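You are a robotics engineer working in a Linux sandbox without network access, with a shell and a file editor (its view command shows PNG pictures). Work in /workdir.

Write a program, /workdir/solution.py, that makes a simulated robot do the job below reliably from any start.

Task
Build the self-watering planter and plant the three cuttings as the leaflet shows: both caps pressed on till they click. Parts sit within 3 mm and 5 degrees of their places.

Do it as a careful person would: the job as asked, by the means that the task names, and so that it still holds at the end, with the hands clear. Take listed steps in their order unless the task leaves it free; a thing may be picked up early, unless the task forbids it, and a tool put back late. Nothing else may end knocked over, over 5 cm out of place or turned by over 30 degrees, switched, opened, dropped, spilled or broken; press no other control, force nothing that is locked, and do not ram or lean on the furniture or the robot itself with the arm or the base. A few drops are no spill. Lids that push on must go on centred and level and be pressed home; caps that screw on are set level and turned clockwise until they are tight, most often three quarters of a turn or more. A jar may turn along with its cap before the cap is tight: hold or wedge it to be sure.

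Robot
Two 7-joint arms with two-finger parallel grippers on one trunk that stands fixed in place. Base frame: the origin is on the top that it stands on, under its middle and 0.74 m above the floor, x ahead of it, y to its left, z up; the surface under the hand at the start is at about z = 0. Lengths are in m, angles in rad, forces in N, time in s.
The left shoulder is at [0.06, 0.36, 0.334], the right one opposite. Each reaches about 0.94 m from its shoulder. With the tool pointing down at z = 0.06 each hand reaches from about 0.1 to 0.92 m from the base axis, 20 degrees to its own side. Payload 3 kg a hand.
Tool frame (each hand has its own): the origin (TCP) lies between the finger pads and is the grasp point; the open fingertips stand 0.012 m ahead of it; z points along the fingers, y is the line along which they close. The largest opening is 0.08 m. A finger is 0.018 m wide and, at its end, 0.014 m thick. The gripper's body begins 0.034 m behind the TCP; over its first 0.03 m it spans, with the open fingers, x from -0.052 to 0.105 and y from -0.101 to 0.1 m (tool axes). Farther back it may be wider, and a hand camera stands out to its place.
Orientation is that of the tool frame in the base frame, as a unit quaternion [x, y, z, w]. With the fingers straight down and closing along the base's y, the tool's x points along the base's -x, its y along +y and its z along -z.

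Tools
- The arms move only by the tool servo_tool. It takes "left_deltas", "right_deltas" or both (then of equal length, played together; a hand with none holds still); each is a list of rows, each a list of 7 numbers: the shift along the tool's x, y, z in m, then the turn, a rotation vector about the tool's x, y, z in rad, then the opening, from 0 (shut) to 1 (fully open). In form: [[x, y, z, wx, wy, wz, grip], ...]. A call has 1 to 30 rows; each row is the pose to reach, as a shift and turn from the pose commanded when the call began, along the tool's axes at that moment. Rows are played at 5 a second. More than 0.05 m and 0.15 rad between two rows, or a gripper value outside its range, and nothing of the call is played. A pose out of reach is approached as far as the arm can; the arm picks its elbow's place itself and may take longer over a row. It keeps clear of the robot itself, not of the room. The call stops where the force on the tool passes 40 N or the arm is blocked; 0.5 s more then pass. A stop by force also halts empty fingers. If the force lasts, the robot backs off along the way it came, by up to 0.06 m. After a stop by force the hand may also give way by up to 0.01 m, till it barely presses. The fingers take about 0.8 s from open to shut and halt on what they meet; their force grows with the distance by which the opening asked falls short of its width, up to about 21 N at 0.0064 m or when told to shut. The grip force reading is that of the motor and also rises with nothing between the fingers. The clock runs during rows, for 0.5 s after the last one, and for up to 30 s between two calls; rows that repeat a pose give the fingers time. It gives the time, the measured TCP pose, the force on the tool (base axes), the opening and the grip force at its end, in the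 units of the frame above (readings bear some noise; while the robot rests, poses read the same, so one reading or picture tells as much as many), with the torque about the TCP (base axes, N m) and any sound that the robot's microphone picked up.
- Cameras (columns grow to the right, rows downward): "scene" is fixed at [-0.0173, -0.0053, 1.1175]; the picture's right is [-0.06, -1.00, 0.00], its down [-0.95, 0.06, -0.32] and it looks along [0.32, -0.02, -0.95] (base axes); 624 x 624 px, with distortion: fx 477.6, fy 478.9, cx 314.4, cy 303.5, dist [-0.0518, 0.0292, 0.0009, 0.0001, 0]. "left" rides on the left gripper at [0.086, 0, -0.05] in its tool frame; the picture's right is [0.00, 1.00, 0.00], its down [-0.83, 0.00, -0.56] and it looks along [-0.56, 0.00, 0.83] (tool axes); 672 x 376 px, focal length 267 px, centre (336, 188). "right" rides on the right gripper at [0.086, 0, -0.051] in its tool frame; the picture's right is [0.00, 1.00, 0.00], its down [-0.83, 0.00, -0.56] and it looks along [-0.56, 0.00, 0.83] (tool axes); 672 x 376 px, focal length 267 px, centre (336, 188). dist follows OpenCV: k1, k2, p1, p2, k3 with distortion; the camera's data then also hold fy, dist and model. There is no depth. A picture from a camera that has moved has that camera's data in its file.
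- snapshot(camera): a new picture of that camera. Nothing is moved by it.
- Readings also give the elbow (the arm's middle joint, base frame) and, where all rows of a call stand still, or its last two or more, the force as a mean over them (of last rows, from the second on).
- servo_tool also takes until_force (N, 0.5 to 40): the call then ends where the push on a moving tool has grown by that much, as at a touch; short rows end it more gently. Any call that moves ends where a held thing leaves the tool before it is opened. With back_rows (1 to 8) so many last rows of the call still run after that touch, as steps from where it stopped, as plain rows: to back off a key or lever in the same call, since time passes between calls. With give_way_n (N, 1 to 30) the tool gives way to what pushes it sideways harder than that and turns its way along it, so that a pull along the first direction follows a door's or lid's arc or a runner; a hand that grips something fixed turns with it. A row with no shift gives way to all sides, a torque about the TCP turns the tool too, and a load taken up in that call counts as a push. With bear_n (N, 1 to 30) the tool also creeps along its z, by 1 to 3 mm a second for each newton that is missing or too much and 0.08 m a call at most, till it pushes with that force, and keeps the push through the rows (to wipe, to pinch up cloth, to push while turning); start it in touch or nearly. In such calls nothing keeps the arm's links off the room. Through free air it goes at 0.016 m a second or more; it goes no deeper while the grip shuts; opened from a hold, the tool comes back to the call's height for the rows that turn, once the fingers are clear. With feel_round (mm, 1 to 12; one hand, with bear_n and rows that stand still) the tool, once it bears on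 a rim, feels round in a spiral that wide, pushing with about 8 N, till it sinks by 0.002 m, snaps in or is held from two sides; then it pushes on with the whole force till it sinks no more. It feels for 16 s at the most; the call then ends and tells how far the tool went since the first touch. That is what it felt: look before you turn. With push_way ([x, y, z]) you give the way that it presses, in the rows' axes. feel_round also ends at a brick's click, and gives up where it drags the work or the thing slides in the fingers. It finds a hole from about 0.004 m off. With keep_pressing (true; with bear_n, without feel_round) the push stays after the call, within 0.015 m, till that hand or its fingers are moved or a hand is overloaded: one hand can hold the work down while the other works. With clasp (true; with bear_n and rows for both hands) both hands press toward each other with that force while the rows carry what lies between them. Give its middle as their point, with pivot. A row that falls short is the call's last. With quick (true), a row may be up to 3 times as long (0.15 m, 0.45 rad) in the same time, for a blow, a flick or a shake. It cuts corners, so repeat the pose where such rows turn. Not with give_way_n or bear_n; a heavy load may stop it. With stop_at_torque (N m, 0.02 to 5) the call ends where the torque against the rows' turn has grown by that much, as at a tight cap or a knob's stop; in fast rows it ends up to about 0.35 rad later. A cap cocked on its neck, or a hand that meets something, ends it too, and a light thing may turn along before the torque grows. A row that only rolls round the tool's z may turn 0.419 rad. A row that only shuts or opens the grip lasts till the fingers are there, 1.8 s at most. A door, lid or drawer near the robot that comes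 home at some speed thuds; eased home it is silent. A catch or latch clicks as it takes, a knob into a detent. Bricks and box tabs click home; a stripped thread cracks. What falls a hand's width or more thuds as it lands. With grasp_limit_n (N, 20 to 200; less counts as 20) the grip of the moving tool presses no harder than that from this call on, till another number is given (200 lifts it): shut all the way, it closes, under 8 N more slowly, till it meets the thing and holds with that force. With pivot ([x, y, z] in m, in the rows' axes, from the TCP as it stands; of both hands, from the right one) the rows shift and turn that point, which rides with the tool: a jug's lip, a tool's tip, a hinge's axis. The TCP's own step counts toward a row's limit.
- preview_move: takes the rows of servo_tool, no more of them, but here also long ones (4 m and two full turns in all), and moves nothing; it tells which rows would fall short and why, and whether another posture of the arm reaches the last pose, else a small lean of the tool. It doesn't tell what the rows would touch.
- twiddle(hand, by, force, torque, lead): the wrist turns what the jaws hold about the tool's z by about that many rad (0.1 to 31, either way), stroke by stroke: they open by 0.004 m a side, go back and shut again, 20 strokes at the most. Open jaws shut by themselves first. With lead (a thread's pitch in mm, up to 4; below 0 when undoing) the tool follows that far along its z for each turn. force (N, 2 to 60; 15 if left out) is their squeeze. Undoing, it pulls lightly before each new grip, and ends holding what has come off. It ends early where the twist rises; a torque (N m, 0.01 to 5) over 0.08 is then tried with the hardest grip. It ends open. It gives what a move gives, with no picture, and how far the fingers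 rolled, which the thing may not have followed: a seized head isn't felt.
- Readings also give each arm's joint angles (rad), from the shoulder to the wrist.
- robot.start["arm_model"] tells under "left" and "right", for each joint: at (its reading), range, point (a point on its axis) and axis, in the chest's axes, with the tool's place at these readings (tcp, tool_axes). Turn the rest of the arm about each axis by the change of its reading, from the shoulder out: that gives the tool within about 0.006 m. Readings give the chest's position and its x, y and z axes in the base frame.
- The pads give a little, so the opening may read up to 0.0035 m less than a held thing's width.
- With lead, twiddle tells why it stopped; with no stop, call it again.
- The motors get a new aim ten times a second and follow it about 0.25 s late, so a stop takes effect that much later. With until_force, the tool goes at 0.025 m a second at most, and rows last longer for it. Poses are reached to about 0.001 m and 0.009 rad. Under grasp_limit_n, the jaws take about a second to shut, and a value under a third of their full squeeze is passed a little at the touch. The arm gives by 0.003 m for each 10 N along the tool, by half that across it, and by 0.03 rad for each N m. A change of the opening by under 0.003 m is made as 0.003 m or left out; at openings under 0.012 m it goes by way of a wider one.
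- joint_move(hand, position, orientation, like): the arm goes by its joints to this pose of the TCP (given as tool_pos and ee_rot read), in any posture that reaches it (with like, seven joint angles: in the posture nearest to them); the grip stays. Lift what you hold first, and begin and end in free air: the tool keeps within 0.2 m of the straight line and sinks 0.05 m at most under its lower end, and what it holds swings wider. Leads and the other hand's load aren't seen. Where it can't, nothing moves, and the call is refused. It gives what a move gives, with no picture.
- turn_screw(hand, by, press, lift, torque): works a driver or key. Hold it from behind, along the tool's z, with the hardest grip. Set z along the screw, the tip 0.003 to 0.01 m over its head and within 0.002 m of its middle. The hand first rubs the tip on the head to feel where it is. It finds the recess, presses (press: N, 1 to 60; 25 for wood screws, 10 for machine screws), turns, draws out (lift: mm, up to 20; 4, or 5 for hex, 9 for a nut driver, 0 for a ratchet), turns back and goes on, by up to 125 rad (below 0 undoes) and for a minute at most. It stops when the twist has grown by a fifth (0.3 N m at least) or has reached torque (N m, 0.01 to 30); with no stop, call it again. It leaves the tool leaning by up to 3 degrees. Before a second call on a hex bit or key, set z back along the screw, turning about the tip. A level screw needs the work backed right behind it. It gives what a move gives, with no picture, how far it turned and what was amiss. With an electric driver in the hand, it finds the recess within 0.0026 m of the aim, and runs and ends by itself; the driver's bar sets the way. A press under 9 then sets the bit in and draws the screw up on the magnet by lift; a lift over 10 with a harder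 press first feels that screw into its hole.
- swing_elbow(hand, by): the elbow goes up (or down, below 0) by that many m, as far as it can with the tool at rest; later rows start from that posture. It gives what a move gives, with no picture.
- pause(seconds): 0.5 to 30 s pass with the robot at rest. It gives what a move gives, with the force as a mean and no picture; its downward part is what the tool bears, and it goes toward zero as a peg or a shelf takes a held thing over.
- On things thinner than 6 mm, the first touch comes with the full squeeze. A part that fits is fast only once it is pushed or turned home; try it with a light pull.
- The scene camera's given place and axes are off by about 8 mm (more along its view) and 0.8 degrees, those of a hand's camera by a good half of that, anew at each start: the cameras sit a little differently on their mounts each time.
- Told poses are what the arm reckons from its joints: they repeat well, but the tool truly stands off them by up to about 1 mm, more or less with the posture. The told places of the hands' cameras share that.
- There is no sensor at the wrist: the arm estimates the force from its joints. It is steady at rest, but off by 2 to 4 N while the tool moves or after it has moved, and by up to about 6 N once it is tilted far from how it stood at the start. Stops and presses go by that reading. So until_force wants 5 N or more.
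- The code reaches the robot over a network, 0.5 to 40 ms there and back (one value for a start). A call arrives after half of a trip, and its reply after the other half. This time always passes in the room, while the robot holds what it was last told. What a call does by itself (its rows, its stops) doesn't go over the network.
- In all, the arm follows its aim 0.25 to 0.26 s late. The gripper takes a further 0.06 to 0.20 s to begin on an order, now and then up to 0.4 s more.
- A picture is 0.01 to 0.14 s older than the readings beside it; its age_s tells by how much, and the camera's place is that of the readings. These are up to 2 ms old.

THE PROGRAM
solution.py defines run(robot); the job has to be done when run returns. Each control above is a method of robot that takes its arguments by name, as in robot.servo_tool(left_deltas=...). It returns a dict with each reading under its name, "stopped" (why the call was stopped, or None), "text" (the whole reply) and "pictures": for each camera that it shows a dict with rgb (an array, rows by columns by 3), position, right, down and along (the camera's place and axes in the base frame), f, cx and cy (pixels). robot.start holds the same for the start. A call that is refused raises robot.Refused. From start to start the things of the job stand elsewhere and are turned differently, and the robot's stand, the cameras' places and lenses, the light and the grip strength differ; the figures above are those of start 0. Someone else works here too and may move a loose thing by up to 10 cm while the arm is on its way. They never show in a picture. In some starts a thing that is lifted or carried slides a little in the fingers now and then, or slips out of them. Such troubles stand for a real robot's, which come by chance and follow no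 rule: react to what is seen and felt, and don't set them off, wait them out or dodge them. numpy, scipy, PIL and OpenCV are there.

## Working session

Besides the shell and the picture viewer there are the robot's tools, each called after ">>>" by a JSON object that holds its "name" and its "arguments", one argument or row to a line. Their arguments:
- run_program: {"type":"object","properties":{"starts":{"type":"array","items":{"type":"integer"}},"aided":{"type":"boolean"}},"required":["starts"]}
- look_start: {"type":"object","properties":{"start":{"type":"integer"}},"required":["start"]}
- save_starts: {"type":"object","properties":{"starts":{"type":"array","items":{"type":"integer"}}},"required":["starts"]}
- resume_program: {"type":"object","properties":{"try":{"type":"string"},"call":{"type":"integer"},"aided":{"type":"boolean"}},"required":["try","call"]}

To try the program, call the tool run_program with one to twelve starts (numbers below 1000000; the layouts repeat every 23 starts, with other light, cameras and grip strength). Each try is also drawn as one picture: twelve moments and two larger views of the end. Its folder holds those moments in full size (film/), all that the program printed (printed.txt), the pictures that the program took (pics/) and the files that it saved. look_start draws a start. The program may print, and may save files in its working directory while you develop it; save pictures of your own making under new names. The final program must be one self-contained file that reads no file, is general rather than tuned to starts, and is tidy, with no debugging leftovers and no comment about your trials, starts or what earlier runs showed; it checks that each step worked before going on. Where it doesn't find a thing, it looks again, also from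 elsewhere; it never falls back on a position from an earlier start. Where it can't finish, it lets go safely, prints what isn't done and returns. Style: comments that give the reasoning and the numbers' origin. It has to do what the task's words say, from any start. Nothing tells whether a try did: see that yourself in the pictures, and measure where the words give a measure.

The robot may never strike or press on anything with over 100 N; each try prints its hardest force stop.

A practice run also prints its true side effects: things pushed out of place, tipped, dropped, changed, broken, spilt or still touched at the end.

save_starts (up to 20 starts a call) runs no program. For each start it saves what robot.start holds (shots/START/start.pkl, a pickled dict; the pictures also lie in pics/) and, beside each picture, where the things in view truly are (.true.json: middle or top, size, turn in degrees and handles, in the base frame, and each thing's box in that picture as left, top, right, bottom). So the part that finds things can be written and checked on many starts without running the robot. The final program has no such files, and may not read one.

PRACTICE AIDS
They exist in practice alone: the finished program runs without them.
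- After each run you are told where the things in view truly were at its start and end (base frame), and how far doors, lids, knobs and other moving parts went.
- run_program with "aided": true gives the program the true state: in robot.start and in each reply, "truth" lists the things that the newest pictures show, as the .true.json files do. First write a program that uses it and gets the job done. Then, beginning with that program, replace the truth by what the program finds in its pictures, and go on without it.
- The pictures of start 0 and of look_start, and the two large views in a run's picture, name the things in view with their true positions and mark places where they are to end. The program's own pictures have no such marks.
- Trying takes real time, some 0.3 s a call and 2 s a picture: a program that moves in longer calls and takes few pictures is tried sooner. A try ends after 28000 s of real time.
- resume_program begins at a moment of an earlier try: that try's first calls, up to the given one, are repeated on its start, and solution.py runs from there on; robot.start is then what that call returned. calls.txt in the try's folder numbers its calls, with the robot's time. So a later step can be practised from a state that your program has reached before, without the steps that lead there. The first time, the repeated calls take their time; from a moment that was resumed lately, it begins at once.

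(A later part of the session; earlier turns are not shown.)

```bash
cd /workdir && cat src/d_plan.py
```

```text
# ----------------------------------------------------------------------------- planning

# The least gap to other things for each box of the hand. The fingers work close to things by
# nature and are placed most exactly, so what they have to spare counts two or three times.
HAND_GAPS = np.array([1, 1, 2, 2, 4, 4, 4, 4, 4]) * MM
HAND_WEIGHTS = np.array([3, 3, 2, 2, 1, 1, 1, 1, 1])
LINK_GAP = 0.01
SELF_GAP = 0.022        # the controller falls short of poses where the robot is nearer to itself
# What should be left to spare beyond that, for each kind of gap (see Planner.spare).
LIKED_SPARE = np.array([12, 30, 20, 20]) * MM
# How far each joint stays from the ends of its range. Near those of the wrist the controller
# swings the elbow far out, so they are given a wide berth.
LEAST_SLACK = np.array([0.1, 0.1, 0.1, 0.03, 0.2, 0.12, 0.2])
LIKED_SLACK = np.array([0.4, 0.4, 0.4, 0.2, 0.8, 0.4, 0.7])
UNFIT = 100             # added to the cost of a plan that breaks one of these limits
EASY = 3.0              # a plan that costs no more than this is not worth a detour
DOUBTFUL = 12.0         # one that costs more than this is likely to fail
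HOVER = 0.015           # a part is first measured this far over all that is round its place
LATTICE_CORNER, LATTICE_STEP, LATTICE_SIZE = np.array([-110, -130, -190]) * MM, 0.002, (126, 131, 118)


def fixed_balls(arms):
    """Balls (x, y, z, radius) for the arms' feet and columns, the camera post and its bracket;
    and those from which SELF_GAP is to be kept. As preview_move tells, the controller stays
    0.1 m from a foot's axis in front and 0.11 m at its sides, but pays no heed to the bracket,
    where 4 mm will do."""
    column = [*[[0, 0, z, 60] for z in (150, 185, 220, 260)],
              *[[x, y, 30, 60] for x in (-40, -100) for y in (-40, 40)]]
    feet = [[0, 0, 20, 78], [0, 0, 60, 72], [0, 0, 110, 66]], [[-12, 0, z, 92] for z in (20, 60, 110)]
    bracket = np.array([[0, 0, 10, 50], [0, 0, 60, 40], *[[x, 0, 110, 30] for x in (-80, -40, 0, 20, 45)]])
    post = np.array([[-0.15 * (z - 50), 0, z, 30] for z in range(150, 950, 40)])
    return [np.vstack([*(np.array(foot + column) * MM + [*arm.base, 0] for arm in arms),
                       (bracket - [0, 0, 0, less]) * MM, post * MM]) for foot, less in zip(feet, (0, 18))]


def box_distance(low, high, x, y, z):
    """How far points lie outside a box; below 0 inside."""
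    beyond = [np.abs(v - (a + b) / 2) - (b - a) / 2 for v, a, b in zip((x, y, z), low, high)]
    return (np.sqrt(sum(np.maximum(v, 0) ** 2 for v in beyond))
            + np.minimum(np.maximum(np.maximum(beyond[0], beyond[1]), beyond[2]), 0))


def inside(area, points):
    """How far the points lie within an area (least and greatest x and y)."""
    return np.minimum(points[..., :2] - area[0], area[1] - points[..., :2]).min(-1)


@lru_cache(maxsize=8)
def hand_lattice(opening_mm):
    """What the hand has to spare against a point, for a lattice of points in the tool frame."""
    axes = np.ix_(*(corner + LATTICE_STEP * np.arange(size)
                    for corner, size in zip(LATTICE_CORNER, LATTICE_SIZE)))
    spare = np.full(LATTICE_SIZE, 0.03, np.float32)
    for low, high, least, weight in zip(*hand_boxes(opening_mm * MM), HAND_GAPS, HAND_WEIGHTS):
        distance = box_distance(low, high, *axes)
        np.minimum(spare, weight * (distance - least), out=spare, casting="unsafe")
    return spare


def hand_to_table(poses, opening):
    """What the hand has to spare against the table, at each tool pose. The table's height is
    known best of all, so this counts three times."""
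    lows, highs = hand_boxes(opening)
    heights = (poses[:, None, 2, 3] + poses[:, 2, :3] @ (lows + highs).T / 2
               - np.abs(poses[:, 2, :3]) @ (highs - lows).T / 2)
    return 3 * ((heights - HAND_GAPS) * HAND_WEIGHTS).min(1)


def hand_to_points(poses, opening, points):
    """What the hand has to spare against the points, at each tool pose."""
    lattice, spare = hand_lattice(round(opening / MM)), np.full(len(poses), 0.03)
    to_cells = (pose_of(LATTICE_STEP / 2 - LATTICE_CORNER) @ inverse(poses) / LATTICE_STEP).astype(np.float32)
    hearts = poses[:, :3, 3] - 0.07 * poses[:, :3, 2]       # all of the hand lies within 0.15 m
    points = points[((points > hearts.min(0) - 0.15) & (points < hearts.max(0) + 0.15)).all(1)]
    for first in range(0, len(poses) if len(points) else 0, 16):
        batch = to_cells[first:first + 16]
        cells = (batch[:, :3, :3] @ points.T.astype(np.float32) + batch[:, :3, 3:]).astype(np.int32)
        spare[first:first + 16] = lattice.take(
            np.ravel_multi_index(cells.swapaxes(0, 1), LATTICE_SIZE, mode="clip")).min(1)
    return spare


def hand_to_balls(poses, opening, balls):
    """The gap between the hand and the nearest ball, at each tool pose."""
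    local = (balls[..., :3] - poses[:, None, :3, 3]) @ poses[:, :3, :3]
    k, i = np.nonzero(np.linalg.norm(local + [0, 0, 0.07], axis=2) < 0.3)
    radii = np.broadcast_to(balls[..., 3], local.shape[:2])[k, i]
    gaps = np.full(len(poses), 0.07)
    for low, high in zip(*hand_boxes(opening)):
        np.minimum.at(gaps, k, box_distance(low, high, *local[k, i].T) - radii)
    return gaps


def strain(*shares, unfit=UNFIT):
    """What it costs each plan to have only these shares of the room that it would like to spare."""
    shares = np.column_stack(shares)
    worst = shares.min(1)
    return 2 * ((1 - shares.clip(-3, 1)) ** 2).sum(1) + (worst < 0) * (unfit - 10 * worst)


def cheapest(plans):
    return min(filter(None, plans), key=lambda plan: plan.cost, default=None)


class Place:
    """Where a thing is or is to go: its pose, how far straight up it has to be lifted from there,
    and in how many ways it may be turned about the vertical (0: any)."""

    def __init__(self, pose, lift=PICK_LIFT, turns=1, spot=False):
        self.pose, self.lift, self.turns = pose, lift, turns
        self.spot = spot        # a free spot of the table, where it may not have room every way round

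    def turned(self, shape, shares):
        """Its poses for these shares of a full turn."""
        shares = np.floor(shares * self.turns) / self.turns if self.turns else shares
        middle = placed(self.pose, shape.middle)
        return moved(turns_about(2, 2 * np.pi * shares) @ moved(self.pose, -middle), middle)

    def nearest(self, shape, pose):
        """Of its poses, the one that is turned least from this."""
        poses = self.turned(shape, np.arange(1440) / 1440)
        return poses[np.sum(poses[:, :3, :3] * pose[:3, :3], (1, 2)).argmax()]


class Push(Place):
    """Where the gauge tube hangs upright just over the table and just behind a thing, to push that
    along by shift."""

    def __init__(self, thing, shift):
        self.thing, self.shift = thing, shift
        corners = placed(thing.pose, thing.shape.corners)
        behind = ((corners - thing.middle) @ unit(shift)).min() - TUBE.radius - 0.002
        foot = thing.middle * [1, 1, 0] + behind * unit(shift) + 0.004 * UP
        super().__init__(pose_of(foot), corners[:, 2].max() + HOVER, 0)


class Way:
    """A checked way for a hand: in along its fingers from a gate in free air, then straight down
    to the goal. gate_joints is the arm's posture at the gate."""

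    def __init__(self, goal, lift, gate_joints=None, cost=0.0):
        self.goal, self.lift, self.gate_joints, self.cost = goal, lift, gate_joints, cost
        self.above = moved(goal, lift * UP)
        self.gate = self.above @ pose_of([0, 0, -0.05])

    def steps(self):
        """Poses along the way, from the goal outward."""
        rises = np.linspace(0, self.lift, int(self.lift / 0.035) + 2)
        return [*(moved(self.goal, rise * UP) for rise in rises), (self.above + self.gate) / 2, self.gate]


class Transfer:
    """One hand's plan for taking a thing by a grip and putting it in a place, while the other arm
    waits in the posture aside. hold is the thing's pose in the tool frame."""

    def __init__(self, thing, grip, hold, arm, aside, pick, put, place, cost):
        self.thing, self.grip, self.hold, self.arm, self.aside = thing, grip, hold, arm, aside
        self.pick, self.put, self.place, self.cost = pick, put, place, cost


class Planner:
    """Knows what stands where, and finds grips and ways that touch nothing else."""

    def __init__(self, arms):
        self.arms = arms
        self.things = []
        self.fixed, self.guarded = fixed_balls(arms)
        self.random = np.random.default_rng(0)
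        self.tried = []     # (arm, tool pose) that came to nothing since a part was last set down
        # Until the table's edges are seen, the arms stay about where they start.
        self.fence = np.array([[-0.45, -0.62], [0.73, 0.7]])
        self.table = np.array([[0, -0.4], [0.7, 0.4]])

    def other(self, arm):
        return self.arms[1 - self.arms.index(arm)]

    def all(self, shape):
        return [thing for thing in self.things if thing.shape is shape]

    def rest(self, arm, work=()):
        """The posture in which an arm waits: its hand high over its foot, above all that the
        other does. Its shoulder stands out sideways, so where the work is near its foot, it faces
        the other arm's wrist there; only roughly, so that it need not move for each new part."""
        bearing = 0.0
        for point in sorted(work, key=lambda point: np.linalg.norm((point - arm.base)[:2]))[:1]:
            x, y, _ = point + 0.1 * unit(self.other(arm).base - point) - arm.base
            if np.linalg.norm((point - arm.base)[:2]) < 0.35:
                bearing = np.clip(0.35 * round(np.arctan2(y, x) / 0.35), -1.4, 1.4)
        return arm.posture(pose_of(arm.base) @ turn(z=bearing) @ tool_pose([0.3, 0, 0.72]))[0][0]

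    def room(self, without=(), added=()):
        """A search tree of points on the things."""
        things = [thing for thing in self.things if thing not in without and not thing.held]
        points = np.vstack([[[0, 0, 9]], *(placed(thing.pose, thing.shape.skin) for thing in [*things, *added])])
        return cKDTree(points[points[:, 2] > 0.002], balanced_tree=False)

    def spare(self, arm, joints, opening, room, aside):
        """For each posture, what there is to spare between hand and room, links and room, arm and
        the robot's fixed parts, arm and the robot's moving parts. The other arm is in the posture
        aside."""
        poses, balls = arm.link_balls(joints)
        hand_spare = np.minimum(hand_to_points(poses, opening, room.data), hand_to_table(poses, opening))

        links, radii = balls[:, 4:], Arm.BALLS[4:]      # from the elbow on
        to_things = room.query(links, distance_upper_bound=0.11)[0]
        link_gap = (np.minimum.reduce([to_things, inside(self.fence, links), links[..., 2]]) - radii).min(1)
        palms = poses[:, :3, 3] - 0.07 * poses[:, :3, 2]        # the hand is a ball of 0.1 m here
        link_gap = np.minimum(link_gap, inside(self.fence, palms) - 0.1)

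        def gap_to(robot):
            apart = cdist(links.reshape(-1, 3), robot[:, :3]).reshape(len(links), len(radii), -1)
            return np.minimum((apart - robot[:, 3] - radii[:, None]).min((1, 2)),
                              hand_to_balls(poses, opening, robot))

        other_pose, other_balls = self.other(arm).link_balls(aside)
        other_hand = placed(other_pose[0], [[0, y, -0.06] for y in (-0.06, 0, 0.06)]
                            + [[0.07, 0, -0.06], [0, 0, -0.02]])
        other = np.vstack([np.c_[other_balls[0], Arm.BALLS], np.c_[other_hand, np.full(5, 0.07)]])
        upper_arm = np.dstack([balls[:, :4], np.tile(Arm.BALLS[:4], (len(balls), 1))])
        folded = np.linalg.norm(balls[:, 8:, None] - balls[:, None, :2], axis=3)    # wrist to shoulder
        moving_gap = np.minimum.reduce([gap_to(other), hand_to_balls(poses, opening, upper_arm),
                                        (folded - Arm.BALLS[:2] - Arm.BALLS[8:, None]).min((1, 2))])
        return np.c_[hand_spare, link_gap - LINK_GAP, gap_to(self.guarded) - SELF_GAP, moving_gap - SELF_GAP]

    def load_gaps(self, points, room):
        """The gap between what is carried (a row of points for each pose) and all else."""
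        to_robot = (cdist(points.reshape(-1, 3), self.fixed[:, :3]) - self.fixed[:, 3]).min(1)
        to_things = room.query(points, distance_upper_bound=0.04)[0]
        return np.minimum.reduce([to_robot.reshape(to_things.shape), to_things,
                                  inside(self.fence, points), points[..., 2]]).min(1)

    def load_costs(self, shape, poses, room, on_table=False):
        """What it costs to have a thing of this shape at each of the poses, clear of all else. On
        the table, it is judged just over it and has to be within its edges."""
        skin = shape.sparse_skin[:200 if shape.large else 40]
        points = skin @ poses[:, :3, :3].swapaxes(1, 2) + poses[:, None, :3, 3]
        gaps = self.load_gaps(points + on_table * HOVER * UP, room)
        if on_table:
            gaps = np.minimum(2 * gaps - 0.006, inside(self.table, points).min(1) / 2)
        return strain((gaps - 0.006) / 0.015)

    # -- grips

    def path_costs(self, arm, path, swings, opening, room, aside):
        """The costs of a batch of short paths (a list of batches of tool poses), and the postures
        at their ends."""
        joints, reached = arm.posture(path[0], swings)
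        shares = np.full((len(joints), 11), np.inf)
        for poses in path:
            joints, there = arm.solve(poses, joints, rounds=4)
            reached &= there
            shares = np.minimum(shares, np.c_[self.spare(arm, joints, opening, room, aside) / LIKED_SPARE,
                                              (arm.slack(joints) - LEAST_SLACK) / (LIKED_SLACK - LEAST_SLACK)])
        # The controller keeps the robot off itself, so a way that may be a little too tight for it
        # does no harm. That, and what has failed before, is tried only if all else is much worse.
        doubts = -shares[:, 2:4].clip(-0.6, 0)
        shares[:, 2:4] += doubts
        repeats = sum((np.linalg.norm(path[0][:, :3, 3] - pose[:3, 3], axis=1) < 0.08)
                      & (np.sum(path[0][:, :3, :3] * pose[:3, :3], (1, 2)) > 1 + 2 * np.cos(0.6))
                      for user, pose in self.tried if user is arm)
        return (strain(shares) + 2 * UNFIT * ~reached + 0.4 * np.abs(swings) + 20 * doubts.sum(1) + 2 * repeats
                + 2 * (np.abs(joints[:, 0]) - 1.8).clip(0)                  # an arm turned backward
                + (0.9 - joints[:, 3]).clip(0)                              # an arm stretched out
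                + 0.02 * np.abs(joints[:, 6] - arm.joints[6])), joints      # a long turn of the wrist

    def best_way(self, arm, goals, lift, opening, thing, aside, costs=0.0):
        """The cheapest Way to one of these tool poses at the thing, or None."""
        ways, room = [], self.room([thing])
        for swing in (0, -0.5, 0.5, -1, 1):
< truncated lines 272-361 >
...st, self.stopover(thing, place, True, int(not thing.standing))])
        return best

    def clearing_move(self, thing):
        """If a loose neighbour makes the thing hard to get at: the Transfer that takes that one
        out of the way. Otherwise None."""
        alone = self.transfer(thing, enough=1)
        limit = alone.cost - 1 if alone else UNFIT
        if limit < 1:
            return None
        near = sorted((other for other in self.things if other is not thing and other.shape.stands
                       and not other.fitted and np.linalg.norm(other.middle - thing.middle) < 0.22),
                      key=lambda other: np.linalg.norm((other.middle - thing.middle)[:2]))
        for gone in [[other] for other in near] + [near] * (len(near) > 1):
            freed = self.transfer(thing, without=gone, enough=1)
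            for other in gone if freed and freed.cost < limit else ():
                for spot in self.free_spots(other, [thing.middle]):
                    stop = Place(other.set_down(spot, other.standing), HOVER, 0, spot=True)
                    move = self.transfer(other, stop)
                    if move and move.cost < limit + 1:
                        return move
        return None

    def early_move(self, thing, place, planter, gone):
        """If the thing will be hard to get at once the parts gone stand in the planter: the Transfer
        that takes it to a free spot now. Otherwise None."""
        later = self.transfer(thing, without=gone, added=planter, enough=EASY - 1)
        if later and later.cost < EASY:
            return None
        now = self.transfer(thing, enough=1)
        if not now or now.cost > (later.cost - 0.5 if later else DOUBTFUL):
            return None
        return self.stopover(thing, place, thing.standing)

    def pushing_move(self, thing):
        """Close to an arm's foot there may be no room for a hand, yet enough for the gauge tube. The
        Transfer that takes the tube to a Push after which the thing can be gripped; or None. Round
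        things slide off each other, so a push is no longer than 60 mm."""
        tube, moves = self.all(TUBE)[0], []
        if tube.fitted or tube is thing or not tube.standing:
            return None
        room = self.room([thing, tube])
        for shift in ring(0.06, [0, 0, 0], 12):
            push = Push(thing, shift)
            lane = np.array([moved(thing.pose, share * shift) for share in (0.25, 0.5, 0.75, 1)])
            free = max(*self.load_costs(thing.shape, lane, room, True),
                       *self.load_costs(TUBE, push.pose[None], room, True)) < UNFIT
            onward = free and self.transfer(thing, start=Place(lane[-1]))
            move = onward and self.transfer(tube, push)
            if move:
                move.cost += onward.cost
                moves.append(move)
        return cheapest(moves)

    def next_move(self, things, place):
        """The next Transfer toward getting one of the things into the place, or None."""
        best = None
        for thing in sorted(things, key=lambda thing: np.linalg.norm(thing.middle - place.pose[:3, 3])):
            best = cheapest([best, self.transfer(thing, place)])
            if best and best.cost < EASY / 2:
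                break
        if best and best.cost < EASY:
            return best
        for thing in [best.thing] if best else things:
            move = self.clearing_move(thing) or cheapest([best, self.first_move(thing, place)])
            if not move or move.cost > DOUBTFUL:
                move = cheapest([move, self.pushing_move(thing)])
            if move:
                return move
        return None


class RouteSearch:
    """Looks for a way through free air for an arm, from where it is to the goal posture."""

    def __init__(self, planner, arm, goal):
        self.planner, self.arm, self.goal, self.random = planner, arm, goal, planner.random
        self.room, self.aside = planner.room(), planner.other(arm).joints
        self.carried = np.array([[0, side * (arm.width / 2 + 0.007), 0.008] for side in (-1, 1)])    # the fingertips
        if arm.load:
            self.carried = np.vstack([self.carried, placed(arm.hold, arm.load.shape.sparse_skin)])
        self.end_spares, self.ends = self.spares(np.array([arm.joints, goal]))

    def spares(self, joints):
        """What each kind of gap has to spare in each posture, and where the TCP is. The robot knows
        itself far better than the room: there a quarter of the spare will do."""
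        poses = self.arm.forward(joints)[0]
        points = self.carried @ poses[:, :3, :3].swapaxes(1, 2) + poses[:, None, :3, 3]
        return np.c_[self.planner.spare(self.arm, joints, self.arm.width, self.room, self.aside) * [1, 1, 4, 4],
                     self.planner.load_gaps(points, self.room) - 0.004], poses[:, :3, 3]

    def is_free(self, a, b):
        """Whether the straight line of the joints between two postures is free. Near the way's ends
        it may have as little to spare as they have; further on, it needs 20 mm."""
        found, points = self.spares(np.linspace(a, b, int(np.abs(b - a).max() / 0.04) + 2))
        wanted = self.end_spares - 0.002 + (cdist(points, self.ends) - 0.04).clip(0)[..., None] * 0.15
        return (found >= wanted.min(1).clip(max=0.02)).all()

    def branch(self, joints, daring):
        """A posture in free sight of this one, or None. Its tool is drawn toward the height and the
        reach where the arm is at ease, and changed at random."""
        pose = self.arm.forward(joints)[0][0]
        outward = (pose[:3, 3] - self.arm.base) * [1, 1, 0]
        easing = unit(outward) * np.clip(np.linalg.norm(outward), 0.36, 0.6) - outward
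        stray = self.random.normal(size=7) * daring
        rise = self.random.uniform(0.02, 0.2) * np.sign(0.5 - pose[2, 3])
        shift = rise * UP + self.random.uniform() * easing + 0.06 * stray[:3]
        found, reached = self.arm.solve(moved(pose @ turn(*0.2 * stray[3:6]), shift),
                                        joints + np.eye(7)[2] * 0.2 * stray[6], rounds=15)
        usable = reached[0] and (self.arm.slack(found) > LEAST_SLACK / 2).all()
        return found[0] if usable and self.is_free(joints, found[0]) else None

    def first_path(self):
        """A tree of free lines grows from each end till the two see each other."""
        trees = [[[self.arm.joints]], [[self.goal]]]
        for attempt in range(600):
            grown, facing = trees[attempt % 2], trees[1 - attempt % 2]
            path = grown[self.random.integers(len(grown))]
            if attempt:
                path = [*path, self.branch(path[-1], min(attempt / 30, 1))]
                if path[-1] is None:
                    continue
                grown.append(path)
            for rest in [facing[0], *facing[1:][-3:]]:
                if self.is_free(path[-1], rest[-1]):
                    return (path + rest[::-1])[::1 - 2 * (attempt % 2)]
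        return None

    def burden(self, path):
        """The tool's way along the path, counted the more the higher it is."""
        points = self.arm.forward(np.vstack([np.linspace(a, b, 8) for a, b in zip(path, path[1:])]))[0][:, :3, 3]
        return np.linalg.norm(np.diff(points, axis=0), axis=1) @ (0.1 + points[1:, 2])

    def best(self):
        """The postures to go through, or None. A load is carried by as short and low a way as may
        be, for what falls from high up bounces far: the path's corners are cut at random."""
        path = self.first_path()
        for _ in range(60 if path and self.arm.load else 0):
            if len(path) < 3:
                break
            k = self.random.integers(1, len(path) - 1)
            before, corner, after = path[k - 1:k + 2]
            shortcut = before + self.random.uniform() * (after - before) + 0.1 * self.random.normal(size=7)
            for cut in ([before, after], [before, corner + self.random.uniform() * (shortcut - corner), after]):
                if (self.burden(cut) < self.burden([before, corner, after]) - 0.001
                        and (len(cut) < 3 or (self.arm.slack(cut[1]) > LEAST_SLACK / 2).all())
                        and all(map(self.is_free, cut, cut[1:]))):
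                    path[k - 1:k + 2] = cut
                    break
        return path and path[1:]


class GripSearch:
    """Looks for the best way to take a thing by one of its grips from one place to another.

    Among the things the window for a hand may be only a few degrees wide. So candidates are drawn
    at random, and the best are improved by small changes. A candidate is a row of numbers from 0
    to 1: four for the hold (see Grip.holds), and for each of the two places how the thing is
    turned there and how far the elbow swings out.
    """

    CHANGES = np.array([0.03, 0.015, 0.2, 0.2, 0.03, 0.1, 0.03, 0.1])   # how much each number changes
    BOUNDED = [2, 3, 5, 7]      # the others are angles, which wrap round

    def __init__(self, planner, thing, grip, ends, around):
        self.planner, self.thing, self.grip, self.ends, self.around = planner, thing, grip, ends, around
        self.middles = [placed(end.pose, thing.shape.middle) for end in ends]
        # The hand alone rules out most candidates, whichever arm it is on. Those that the table
        # only just forbids are mended. Some chance in the choice keeps the candidates varied.
        random = planner.random
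        draws = random.uniform(size=(20000, 8))
        draws[:, 5::2] = 0.5 + (draws[:, 5::2] - 0.5) * (random.uniform(size=(len(draws), 1)) < 0.4)
        draws = draws[np.argsort(self.hand_costs(draws) + random.exponential(3, len(draws)))[:1000]]
        costs = self.table_costs(draws)
        for _ in range(3):
            draws, costs = self.improved(draws, costs, self.table_costs, 4, 0.7)
        costs = self.hand_costs(draws, thorough=True)
        self.draws = draws[np.argsort(costs + random.exponential(1, len(draws)))[:240]]

    def improved(self, draws, costs, cost_of, tries, size):
        """Each candidate, or the best of so many random changes of it if that is better."""
        random, shape = self.planner.random, (len(draws), tries, len(self.CHANGES))
        changes = size * self.CHANGES * random.normal(size=shape) * (random.uniform(size=shape) < 0.6)
        changed = draws[:, None] + changes
        changed[..., self.BOUNDED] = changed[..., self.BOUNDED].clip(0, 1)
        found = cost_of(changed.reshape(-1, shape[2])).reshape(-1, tries)
        best = changed[np.arange(len(draws)), found.argmin(1)]
        return np.where((found.min(1) < costs)[:, None], best, draws), np.minimum(costs, found.min(1))

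    def bred(self, cost_of, enough):
        """The best candidate after some generations, and its cost."""
        draws, costs = self.draws, cost_of(self.draws)
        for generation in range(12):
            keep = np.argsort(costs)[:max(12 - generation, 4)]
            draws, costs = draws[keep], costs[keep]
            hopeless = costs[0] > UNFIT and costs[0] % UNFIT > 100 / (1 + generation)
            if (generation > 1 and costs[0] < enough) or (generation > 3 and hopeless):
                break
            draws, costs = self.improved(draws, costs, cost_of, 12, 0.85 ** generation)
        return draws[[costs.argmin()]], costs.min()

    def table_costs(self, draws):
        spares = [hand_to_table(poses, opening) for poses, opening in zip(self.goals(draws)[1], self.grip.openings)]
        return strain(np.min(spares, 0) / LIKED_SPARE[0])

    def hand_costs(self, draws, thorough=False):
        holds, goals, costs = self.goals(draws)
        for poses, opening in zip(goals, self.grip.openings):
            spares = [hand_to_table(poses, opening)]
            if thorough:
                spares += [hand_to_points(poses, opening, self.around.data), self.own_spare(holds),
                           hand_to_balls(poses, opening, self.planner.guarded) - SELF_GAP]
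            costs += strain(np.min(spares, 0) / LIKED_SPARE[0], unfit=0)
        return costs

    def reach(self, arm):
        """How far the places are from where this arm works best."""
        return sum(abs(np.linalg.norm(middle - arm.base) - 0.47) for middle in self.middles)

    def own_spare(self, holds):
        """What the hand has to spare against the thing itself, whose pose it knows best."""
        return 2 * hand_to_points(inverse(holds), self.grip.openings[0], self.thing.shape.skin)

    def goals(self, draws):
        """The holds, the tool's poses at the places, and what the holds cost."""
        holds, costs = self.grip.holds(*draws[:, :4].T)
        goals = [end.turned(self.thing.shape, draws[:, 4 + 2 * k]) @ inverse(holds)
                 for k, end in enumerate(self.ends)]
        # Upright fingers grip most surely, and a camera that hangs low judges distances badly.
        return holds, goals, costs + sum(0.35 * np.arccos(np.clip(-poses[:, 2, 2], -1, 1)) ** 2
                                         - 0.8 * poses[:, 2, 0].clip(max=0) for poses in goals)

    def judge(self, arm, aside, draws):
        holds, goals, costs = self.goals(draws)
        costs += strain(self.own_spare(holds) / LIKED_SPARE[0])
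        ways = [Way(poses, end.lift) for poses, end in zip(goals, self.ends)]
        for k, (way, opening) in enumerate(zip(ways, self.grip.openings)):
            swings = 2.4 * (draws[:, 5 + 2 * k] - 0.5)
            beyond = [moved(way.goal, self.ends[k].shift)] if isinstance(self.ends[k], Push) else []
            more, way.gate_joints = self.planner.path_costs(
                arm, beyond + way.steps(), swings, opening, self.around, aside)
            # The empty hand passes the thing itself on its way in or out.
            passing = [inverse(way.goal @ holds) @ moved(way.goal, rise * UP) for rise in (0.012, 0.024, 0.04)]
            spare = hand_to_points(np.vstack(passing), opening, self.thing.shape.skin).reshape(3, -1).min(0)
            costs = costs + more + strain(spare / 0.002)
            costs += self.planner.load_costs(self.thing.shape, way.gate @ holds, self.around)
            if self.ends[k].spot:
                costs += self.planner.load_costs(self.thing.shape, way.goal @ holds, self.around, True)
        return holds, ways, costs

    def best(self, arm, enough):
        """The cheapest Transfer by this arm, or None."""
        if max(np.linalg.norm(middle - arm.base) for middle in self.middles) > 0.95:
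            return None
        aside = self.planner.rest(self.planner.other(arm), self.middles)
        draws, cost = self.bred(lambda rows: self.judge(arm, aside, rows)[2], enough)
        if cost >= UNFIT:
            return None
        holds, ways, _ = self.judge(arm, aside, draws)
        ways = [Way(way.goal[0], way.lift, way.gate_joints[0]) for way in ways]
        return Transfer(self.thing, self.grip, holds[0], arm, aside, ways[0], ways[-1], self.ends[-1], cost)
```

View /workdir/runs/033_start20/film.png

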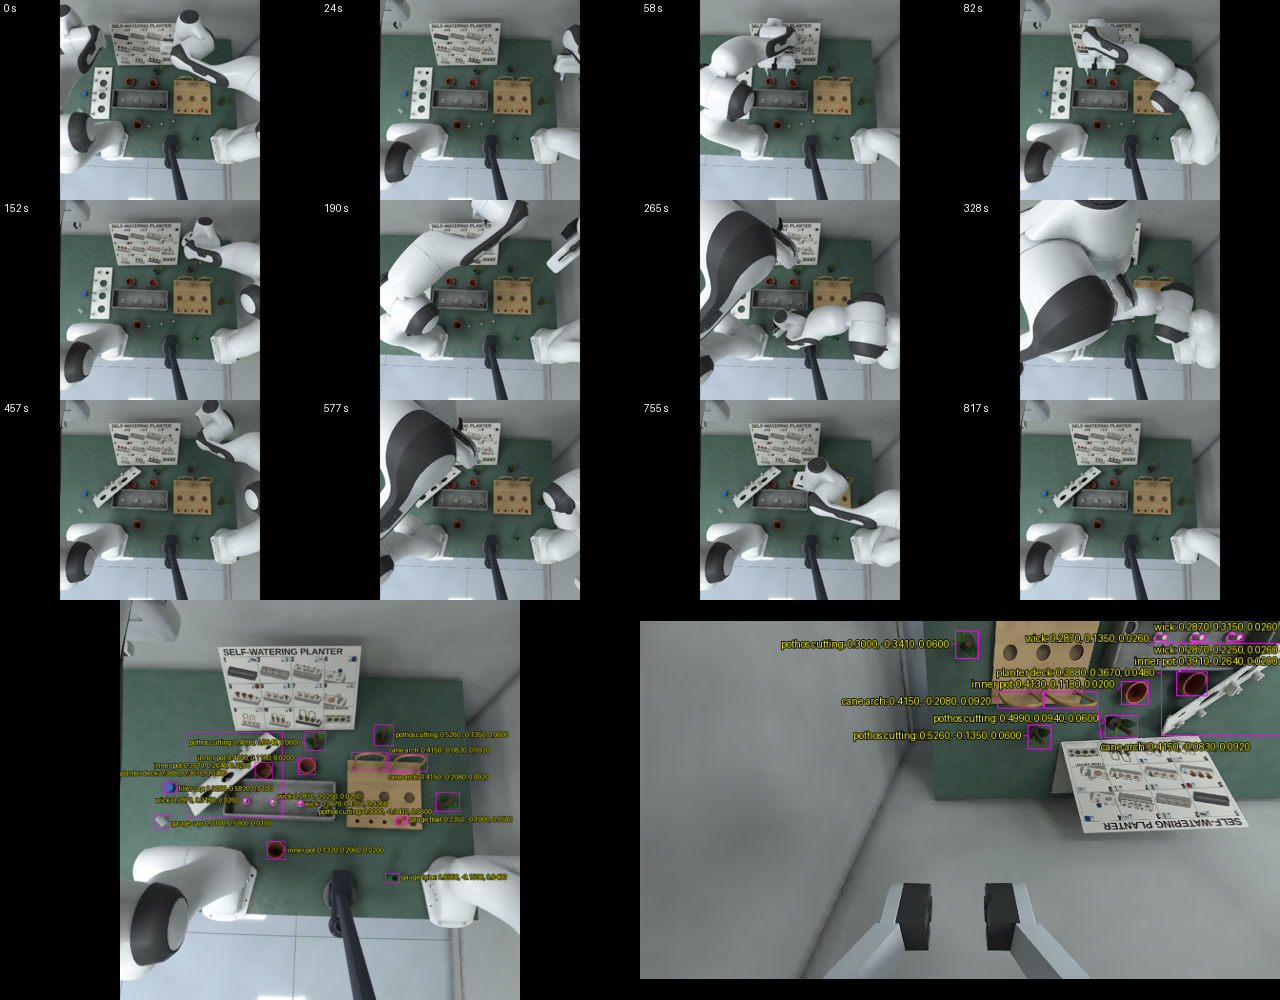

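```bash
cd /workdir && sed -n 268,364p src/d_plan.py; cat src/c_arm.py
```

```text
    def best_way(self, arm, goals, lift, opening, thing, aside, costs=0.0):
        """The cheapest Way to one of these tool poses at the thing, or None."""
        ways, room = [], self.room([thing])
        for swing in (0, -0.5, 0.5, -1, 1):
            more, joints = self.path_costs(arm, Way(goals, lift).steps(), swing, opening, room, aside)
            more += costs
            best = more.argmin()
            ways += [Way(goals[best], lift, joints[best], more[best])] * bool(more[best] < UNFIT)
        return cheapest(ways)

    def poke(self, thing):
        """The arm, its Way and the other arm's posture for pressing on the middle of the thing's
        top with shut fingers. Best they stand upright; where they lean, their lower edge presses."""
        top = placed(thing.pose, thing.shape.height * UP)
        yaws, pitches = np.mgrid[0:360:15, -45:46:15].reshape(2, -1) * DEG
        goals = np.array([tool_pose(top, yaw, pitch) @ pose_of([0.009 * np.sign(pitch), 0, -FINGERTIP])
                          for yaw, pitch in zip(yaws, pitches)])
        asides = [self.rest(self.other(arm), [top]) for arm in self.arms]
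        ways = [self.best_way(arm, goals, 0.01, 0.0, thing, aside, 3 * np.abs(pitches))
                for arm, aside in zip(self.arms, asides)]
        if not any(ways):
            raise Trouble(f"no hand gets onto the {thing.shape.name}")
        best = ways.index(cheapest(ways))
        return self.arms[best], ways[best], asides[best]

    def way_down(self, arm, place):
        """The Way by which the arm brings its load to the place as it holds it now, or None."""
        poses = place.turned(arm.load.shape, np.arange(72) / 72)
        costs = self.load_costs(arm.load.shape, poses, self.room(), True) if place.spot else 0.0
        return self.best_way(arm, poses @ inverse(arm.hold), place.lift, arm.grip.openings[1], arm.load,
                             self.other(arm).joints, costs)

    def allows(self, pose, opening):
        """Whether a hand with this pose is clear of things and table, if only just."""
        return min(hand_to_points(pose[None], opening, self.room().data)[0],
                   hand_to_table(pose[None], opening)[0] / 2) > -0.006

    def transfer(self, thing, place=None, start=None, without=(), added=(), enough=1.5):
        """The cheapest Transfer of the thing from start (where it is, if left out) to the place,
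        or None. With no place it is only picked up. The search ends at a cost that is enough."""
        shape, ends = thing.shape, [start or Place(thing.pose, thing.lift), *([place] if place else [])]
        around = self.room([thing, *without], added)
        best = None
        for grip in shape.grips:
            search = GripSearch(self, thing, grip, ends, around)
            for arm in sorted(self.arms, key=lambda arm: search.reach(arm)):
                if best and best.cost < enough + grip.cost:
                    return best
                best = cheapest([best, search.best(arm, enough)])
        return best

    def free_spots(self, thing, away_from=()):
        """Roomy spots on the table, within easy reach, to set the thing down on; the best first."""
        xs, ys = (np.arange(low + 0.08, high - 0.08, 0.02) for low, high in self.table.T)
        spots = np.array([[x, y, 0] for x in xs for y in ys])
        room = np.minimum(cKDTree(self.room([thing]).data[1:, :2]).query(spots[:, :2])[0], inside(self.table, spots))
        reach = np.array([np.linalg.norm(spots - arm.base, axis=1) for arm in self.arms])
        usable = (room > thing.shape.width / 2 + 0.015) & (reach.min(0) > 0.2) & (spots[:, 0] > 0.15)
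        for point in away_from:
            usable &= np.linalg.norm(spots[:, :2] - point[:2], axis=1) > 0.16
        merit = ((room - thing.shape.radius).clip(max=0.1) - 0.1 * (reach.max(0) - 0.65).clip(0)
                 - 0.5 * (0.34 - reach.min(0)).clip(0))
        found = []
        while usable.any() and len(found) < 4:
            found.append(spots[usable][merit[usable].argmax()])
            usable &= np.linalg.norm(spots - found[-1], axis=1) > 0.12
        return found

    def stopover(self, thing, place, upright, stops=0):
        """The Transfer that sets the thing down on a free spot, upright or on its side, so that it
        goes on to the place easily; or the first of several that do. Its cost is that of the
        whole way. None if there is none."""
        for spot in self.free_spots(thing)[:3]:
            onward = self.transfer(thing, place, Place(thing.set_down(spot, upright), turns=0, spot=True))
            if onward:
                stop = Place(onward.pick.goal @ onward.hold, HOVER, thing.shape.turns if upright else 1)
                first = self.first_move(thing, stop, stops)
                if first:
                    first.cost += onward.cost + 1
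                    return first
        return None

    def first_move(self, thing, place, stops=2):
        """The first Transfer of the cheapest way to the place with no more than so many stops."""
        best = self.transfer(thing, place)
        if not stops or (best and best.cost < EASY):
            return best
        alone = self.transfer(thing)
        if not alone or (best and best.cost < alone.cost + 2):
            return best
        if not thing.standing:
            best = cheapest([best, self.stopover(thing, place, False)])
        if stops > 1 and thing.shape.stands and (thing.standing or not best or best.cost > 2 * EASY):
            best = cheapest([best, self.stopover(thing, place, True, int(not thing.standing))])
        return best

    def clearing_move(self, thing):


# ----------------------------------------------------------------------------- the arms

FULL_OPENING = 0.08
FINGERTIP = 0.012           # ahead of the TCP
CAMERA_LEAN = 34.3 * DEG    # at this pitch of the tool its camera looks straight down
ROW_SHIFT, ROW_TURN, ROWS_PER_CALL = 0.048, 0.14, 30    # just inside servo_tool's limits
LONGEST_SWING = 0.9         # of a joint in one joint_move: the tool then strays little from a straight line


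def hand_boxes(opening):
    """The hand as boxes in the tool frame (lows, highs): two fingertips, two finger roots, the
    body, the block on its back, the camera, its stalk and the handle on the wrist."""
    half = opening / 2 / MM
    boxes = np.array([
        [-9, half, -7, 9, half + 14, 12], [-9, -half - 14, -7, 9, -half, 12],
        [-11, half + 8, -34, 11, half + 26, -7], [-11, -half - 26, -34, 11, -half - 8, -7],
        [-20, -101, -112, 20, 101, -34], [-52, -17, -82, -20, 17, -44],
        [73, -16, -83, 108, 16, -47], [20, -6, -98, 76, 6, -68],
        [-80, -80, -158, 0, 0, -110]]) * MM
    return boxes[:, :3], boxes[:, 3:]


def camera_pose(picture):
    """A camera's frame has x to the right, y down and z along its view."""
    return trued(pose_of(picture["position"], np.array([picture["right"], picture["down"], picture["along"]]).T))


class Arm:
    """One arm: a model of its joints, and moves of its tool to poses in the base frame."""

    # Radii of the balls that link_balls sets along the arm: shoulder (2), upper arm (2),
    # elbow (2), forearm (6), wrist (4).
    BALLS = np.array([65, 65, 60, 60, 60, 60, 60, 60, 45, 45, 50, 50, 55, 50, 50, 46]) * MM

    def __init__(self, robot, side):
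        self.robot, self.side = robot, side
        model = robot.start["arm_model"][side]
        chest = pose_of(robot.start["chest position"], np.array(robot.start["chest axes"]).T)
        self.reference = np.array(model["at"])
        self.limits = np.array(model["range"])
        self.points = placed(chest, model["point"])
        self.axes = unit(np.array(model["axis"]) @ chest[:3, :3].T)
        self.crosses = np.cross(np.eye(3)[None], self.axes[:, None, :])
        self.tool = trued(chest @ pose_of(model["tcp"], np.array(model["tool_axes"]).T))
        self.base = np.array([*self.points[0, :2], 0.0])
        self.snapped = False            # a cap has been heard to snap
        self.read(robot.start)
        self.aim = self.pose            # the pose last commanded: rows count from it
        self.opening = FULL_OPENING     # the opening last asked for
        self.mounts = []
        self.note_mount(robot.start["pictures"][side])
        self.camera_error = np.eye(4)   # from the camera's told pose to its true one
        self.gains = np.ones(3, np.float32)     # even out the camera's brightness and colour cast
        self.way = None                 # the Way that the hand is on; None in free air
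        self.load = self.grip = self.origin = None      # the held thing, its Grip, the Place it came from
        self.hold = np.eye(4)           # the held thing's pose in the tool frame

    # -- model

    def forward(self, joints):
        """Tool poses, and the joints' points and axes, for rows of joint angles."""
        joints = np.atleast_2d(joints)
        rotation = np.tile(np.eye(3), (len(joints), 1, 1))
        shift = np.zeros((len(joints), 3))
        points, axes = [], []
        for j, cross in enumerate(self.crosses):
            points.append(rotation @ self.points[j] + shift)
            axes.append(rotation @ self.axes[j])
            angle = (joints[:, j] - self.reference[j])[:, None, None]
            rotation = rotation @ (np.eye(3) + np.sin(angle) * cross
                                   + (1 - np.cos(angle)) * (cross @ cross))
            shift = points[-1] - rotation @ self.points[j]
        poses = np.tile(np.eye(4), (len(joints), 1, 1))
        poses[:, :3, :3], poses[:, :3, 3] = rotation, shift
        return poses @ self.tool, np.stack(points, 1), np.stack(axes, 1)

    def solve(self, poses, seeds, rounds=12):
        """Joint angles near the seeds that reach the poses, by damped least squares, and whether
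        they do. The third joint, which swings the elbow out, stays as seeded."""
        poses = poses.reshape(-1, 4, 4)
        joints = np.array(np.broadcast_to(seeds, (len(poses), 7)), float)
        for _ in range(rounds):
            now, points, axes = self.forward(joints)
            twist = rotation_vector(poses[:, :3, :3] @ now[:, :3, :3].transpose(0, 2, 1))
            error = np.hstack([poses[:, :3, 3] - now[:, :3, 3], 0.3 * twist])
            slope = np.concatenate([np.cross(axes, now[:, None, :3, 3] - points), 0.3 * axes], 2)
            slope[:, 2] = 0
            normal = slope.transpose(0, 2, 1) @ slope + 1e-4 * np.eye(6)
            step = (slope @ np.linalg.solve(normal, error[..., None]))[..., 0]
            joints += step * 0.6 / np.maximum(np.abs(step).max(1, keepdims=True), 0.6)
            joints[:, :6] = joints[:, :6].clip(self.limits[:6, 0], self.limits[:6, 1])
        return joints, np.linalg.norm(error, axis=1) < 0.001

    def posture(self, poses, swing=0.0):
        """Elbow-up joint angles for the poses, the third joint at swing, and whether they reach."""
        poses = poses.reshape(-1, 4, 4)
        wrist = poses[:, :3, 3] - 0.2 * poses[:, :3, 2] - self.base
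        sign = np.sign(self.axes[0, 2])     # the two arms count their turns in opposite senses
        bearing = np.arctan2(wrist[:, 1], wrist[:, 0])
        seeds = np.tile([0, 0, 0, 2.2, 0, 1.3, 0], (len(poses), 1))
        seeds[:, 0], seeds[:, 2] = sign * bearing - swing, swing
        seeds[:, 6] = sign * (bearing - np.arctan2(-poses[:, 0, 1], poses[:, 1, 1]))
        joints, reached = self.solve(poses, seeds, rounds=20)
        middle = self.limits[6].mean()
        joints[:, 6] = middle + wrapped(joints[:, 6] - middle)
        return joints, reached

    def slack(self, joints):
        """How far each joint is from the nearer end of its range."""
        return np.minimum(joints - self.limits[:, 0], self.limits[:, 1] - joints)

    def link_balls(self, joints):
        """Tool poses, and the middles of the balls (see BALLS) that stand for the links."""
        poses, points, axes = self.forward(joints)
        shoulder, upper, elbow, wrist = (points[:, j] for j in (1, 2, 3, 4))
        along = axes[:, 4] * np.sign(np.sum(axes[:, 4] * (wrist - elbow), 1, keepdims=True))
        return poses, np.stack([
            shoulder + 0.07 * axes[:, 1], shoulder - 0.07 * axes[:, 1],
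            0.6 * shoulder + 0.4 * upper, 0.3 * shoulder + 0.7 * upper,
            elbow + 0.055 * axes[:, 3], elbow - 0.055 * axes[:, 3],
            wrist - 0.31 * along, wrist - 0.22 * along,
            wrist - 0.11 * along + 0.07 * axes[:, 5], wrist - 0.11 * along - 0.07 * axes[:, 5],
            wrist + 0.075 * axes[:, 5], wrist - 0.075 * axes[:, 5],
            wrist, *[poses[:, :3, 3] - back * poses[:, :3, 2] for back in (0.247, 0.197, 0.152)],
        ], 1)

    # -- moves

    def read(self, reply):
        rotation = Rotation.from_quat(reply[f"{self.side}_ee_rot"]).as_matrix()
        self.pose = pose_of(reply[f"{self.side}_tool_pos"], rotation)
        self.joints = np.array(reply[f"{self.side}_joint angles"])
        self.force = np.array(reply[f"{self.side}_force"])
        self.width = reply[f"{self.side}_gripper_width"]
        self.snapped |= bool(re.search(r"heard:.*(snap|click)", reply["text"]))
        self.reply = reply

    def note_mount(self, picture):
        """The camera's told pose in the tool frame, as a mean that evens out the readings' noise."""
        self.mounts.append(inverse(self.pose) @ camera_pose(picture))
        self.mount = trued(np.mean(self.mounts[:12], 0))

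    def rows(self, poses):
        back = inverse(self.aim)
        steps = [back @ pose for pose in poses]
        grip = self.opening / FULL_OPENING
        return {f"{self.side}_deltas": [
            [*s[:3, 3].tolist(), *rotation_vector(s[:3, :3]).tolist(), grip] for s in steps]}

    def play(self, poses, **options):
        """One call of servo_tool. Returns why it ended early, or None."""
        self.read(self.robot.servo_tool(**self.rows(poses), **options))
        stopped = self.reply["stopped"]
        if not stopped and "out of reach" in self.reply["text"]:
            stopped = "out of reach"
        strayed = np.linalg.norm(self.pose[:3, 3] - poses[-1][:3, 3]) > 0.004
        self.aim = self.pose if stopped or strayed or "bear_n" in options else poses[-1]
        if stopped and "left the tool" in stopped:
            raise Slip(self)
        return stopped

    def heed(self, stopped):
        """On a way that should be free, any early end is trouble."""
        if stopped:
            raise Slip(self) if "left the tool" in stopped else Blocked(f"the {self.side} hand was stopped: {stopped}")

    def move(self, *poses, pace=1.0):
        """Through the poses, at this share of the top speed, easing in and out so that what is
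        held does not turn in the pads."""
        knots = [self.aim, *poses]
        lengths = [max(*np.divide(gap_between(a, b), (ROW_SHIFT, ROW_TURN)), 1e-9) for a, b in zip(knots, knots[1:])]
        marks = np.r_[0, np.cumsum(lengths)] / pace
        # Long ways are cut into equal calls, each with half-speed first and last rows, and one
        # more in which the arm comes to rest.
        calls = int(np.ceil(marks[-1] / (ROWS_PER_CALL - 2)))
        for call in range(calls):
            steps = np.r_[0.5, np.ones(int(np.ceil(marks[-1] / calls)) - 1), 0.5, 0]
            shares = (call + np.cumsum(steps) / steps.sum()) / calls
            places = np.interp(shares * marks[-1], marks, np.arange(len(knots)))
            whole = np.minimum(places.astype(int), len(knots) - 2)
            self.heed(self.play([between(knots[k], knots[k + 1], place - k) for k, place in zip(whole, places)]))

    def creep(self, shift, stride, force):
        """Along the shift, stride a row, till the tool is pushed back with force. True if it was."""
        count = int(np.ceil(np.linalg.norm(shift) / stride))
        poses = [moved(self.aim, shift * k / count) for k in range(1, count + 1)]
        for first in range(0, count, ROWS_PER_CALL):
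            stopped = self.play(poses[first:first + ROWS_PER_CALL], until_force=force)
            if stopped:
                self.heed(stopped == "out of reach" and stopped)
                return True
        return False

    def lower(self, by, stride, force):
        return self.creep(-by * UP, stride, force)

    def swing(self, like):
        """To this posture in a straight line of the joints, so that the elbow goes the planned way
        too. Where such a move is refused, rows take the tool along the same way."""
        poses = self.forward(np.linspace(self.joints, like, 12))[0]
        try:
            self.read(self.robot.joint_move(
                hand=self.side, position=poses[-1, :3, 3].tolist(), like=like.tolist(),
                orientation=Rotation.from_matrix(poses[-1, :3, :3]).as_quat().tolist()))
        except self.robot.Refused:
            self.move(*poses[1:], pace=0.7)
        else:
            self.aim = self.pose
            if np.abs(self.joints - like).max() > 0.08: note('  posture', self.side, (self.joints - like) / DEG, like)  # DEV
            self.heed(self.reply["stopped"])

    def follow(self, postures):
        """Through the postures. If something is in the way, the arm goes back the way it came."""
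        for start, end in zip([self.joints, *postures], postures):
            swings = np.linspace(start, end, int(np.abs(end - start).max() / LONGEST_SWING) + 2)
            for before, like in zip(swings, swings[1:]):
                try:
                    self.swing(like)
                except Blocked:
                    self.swing(before)
                    raise

    def set_opening(self, opening, **options):
        """The fingers take up to 0.6 s to begin and 0.8 s for their whole way: 7 rows."""
        self.opening = float(np.clip(opening, 0, FULL_OPENING))
        self.play([self.aim] * 7, **options)
```

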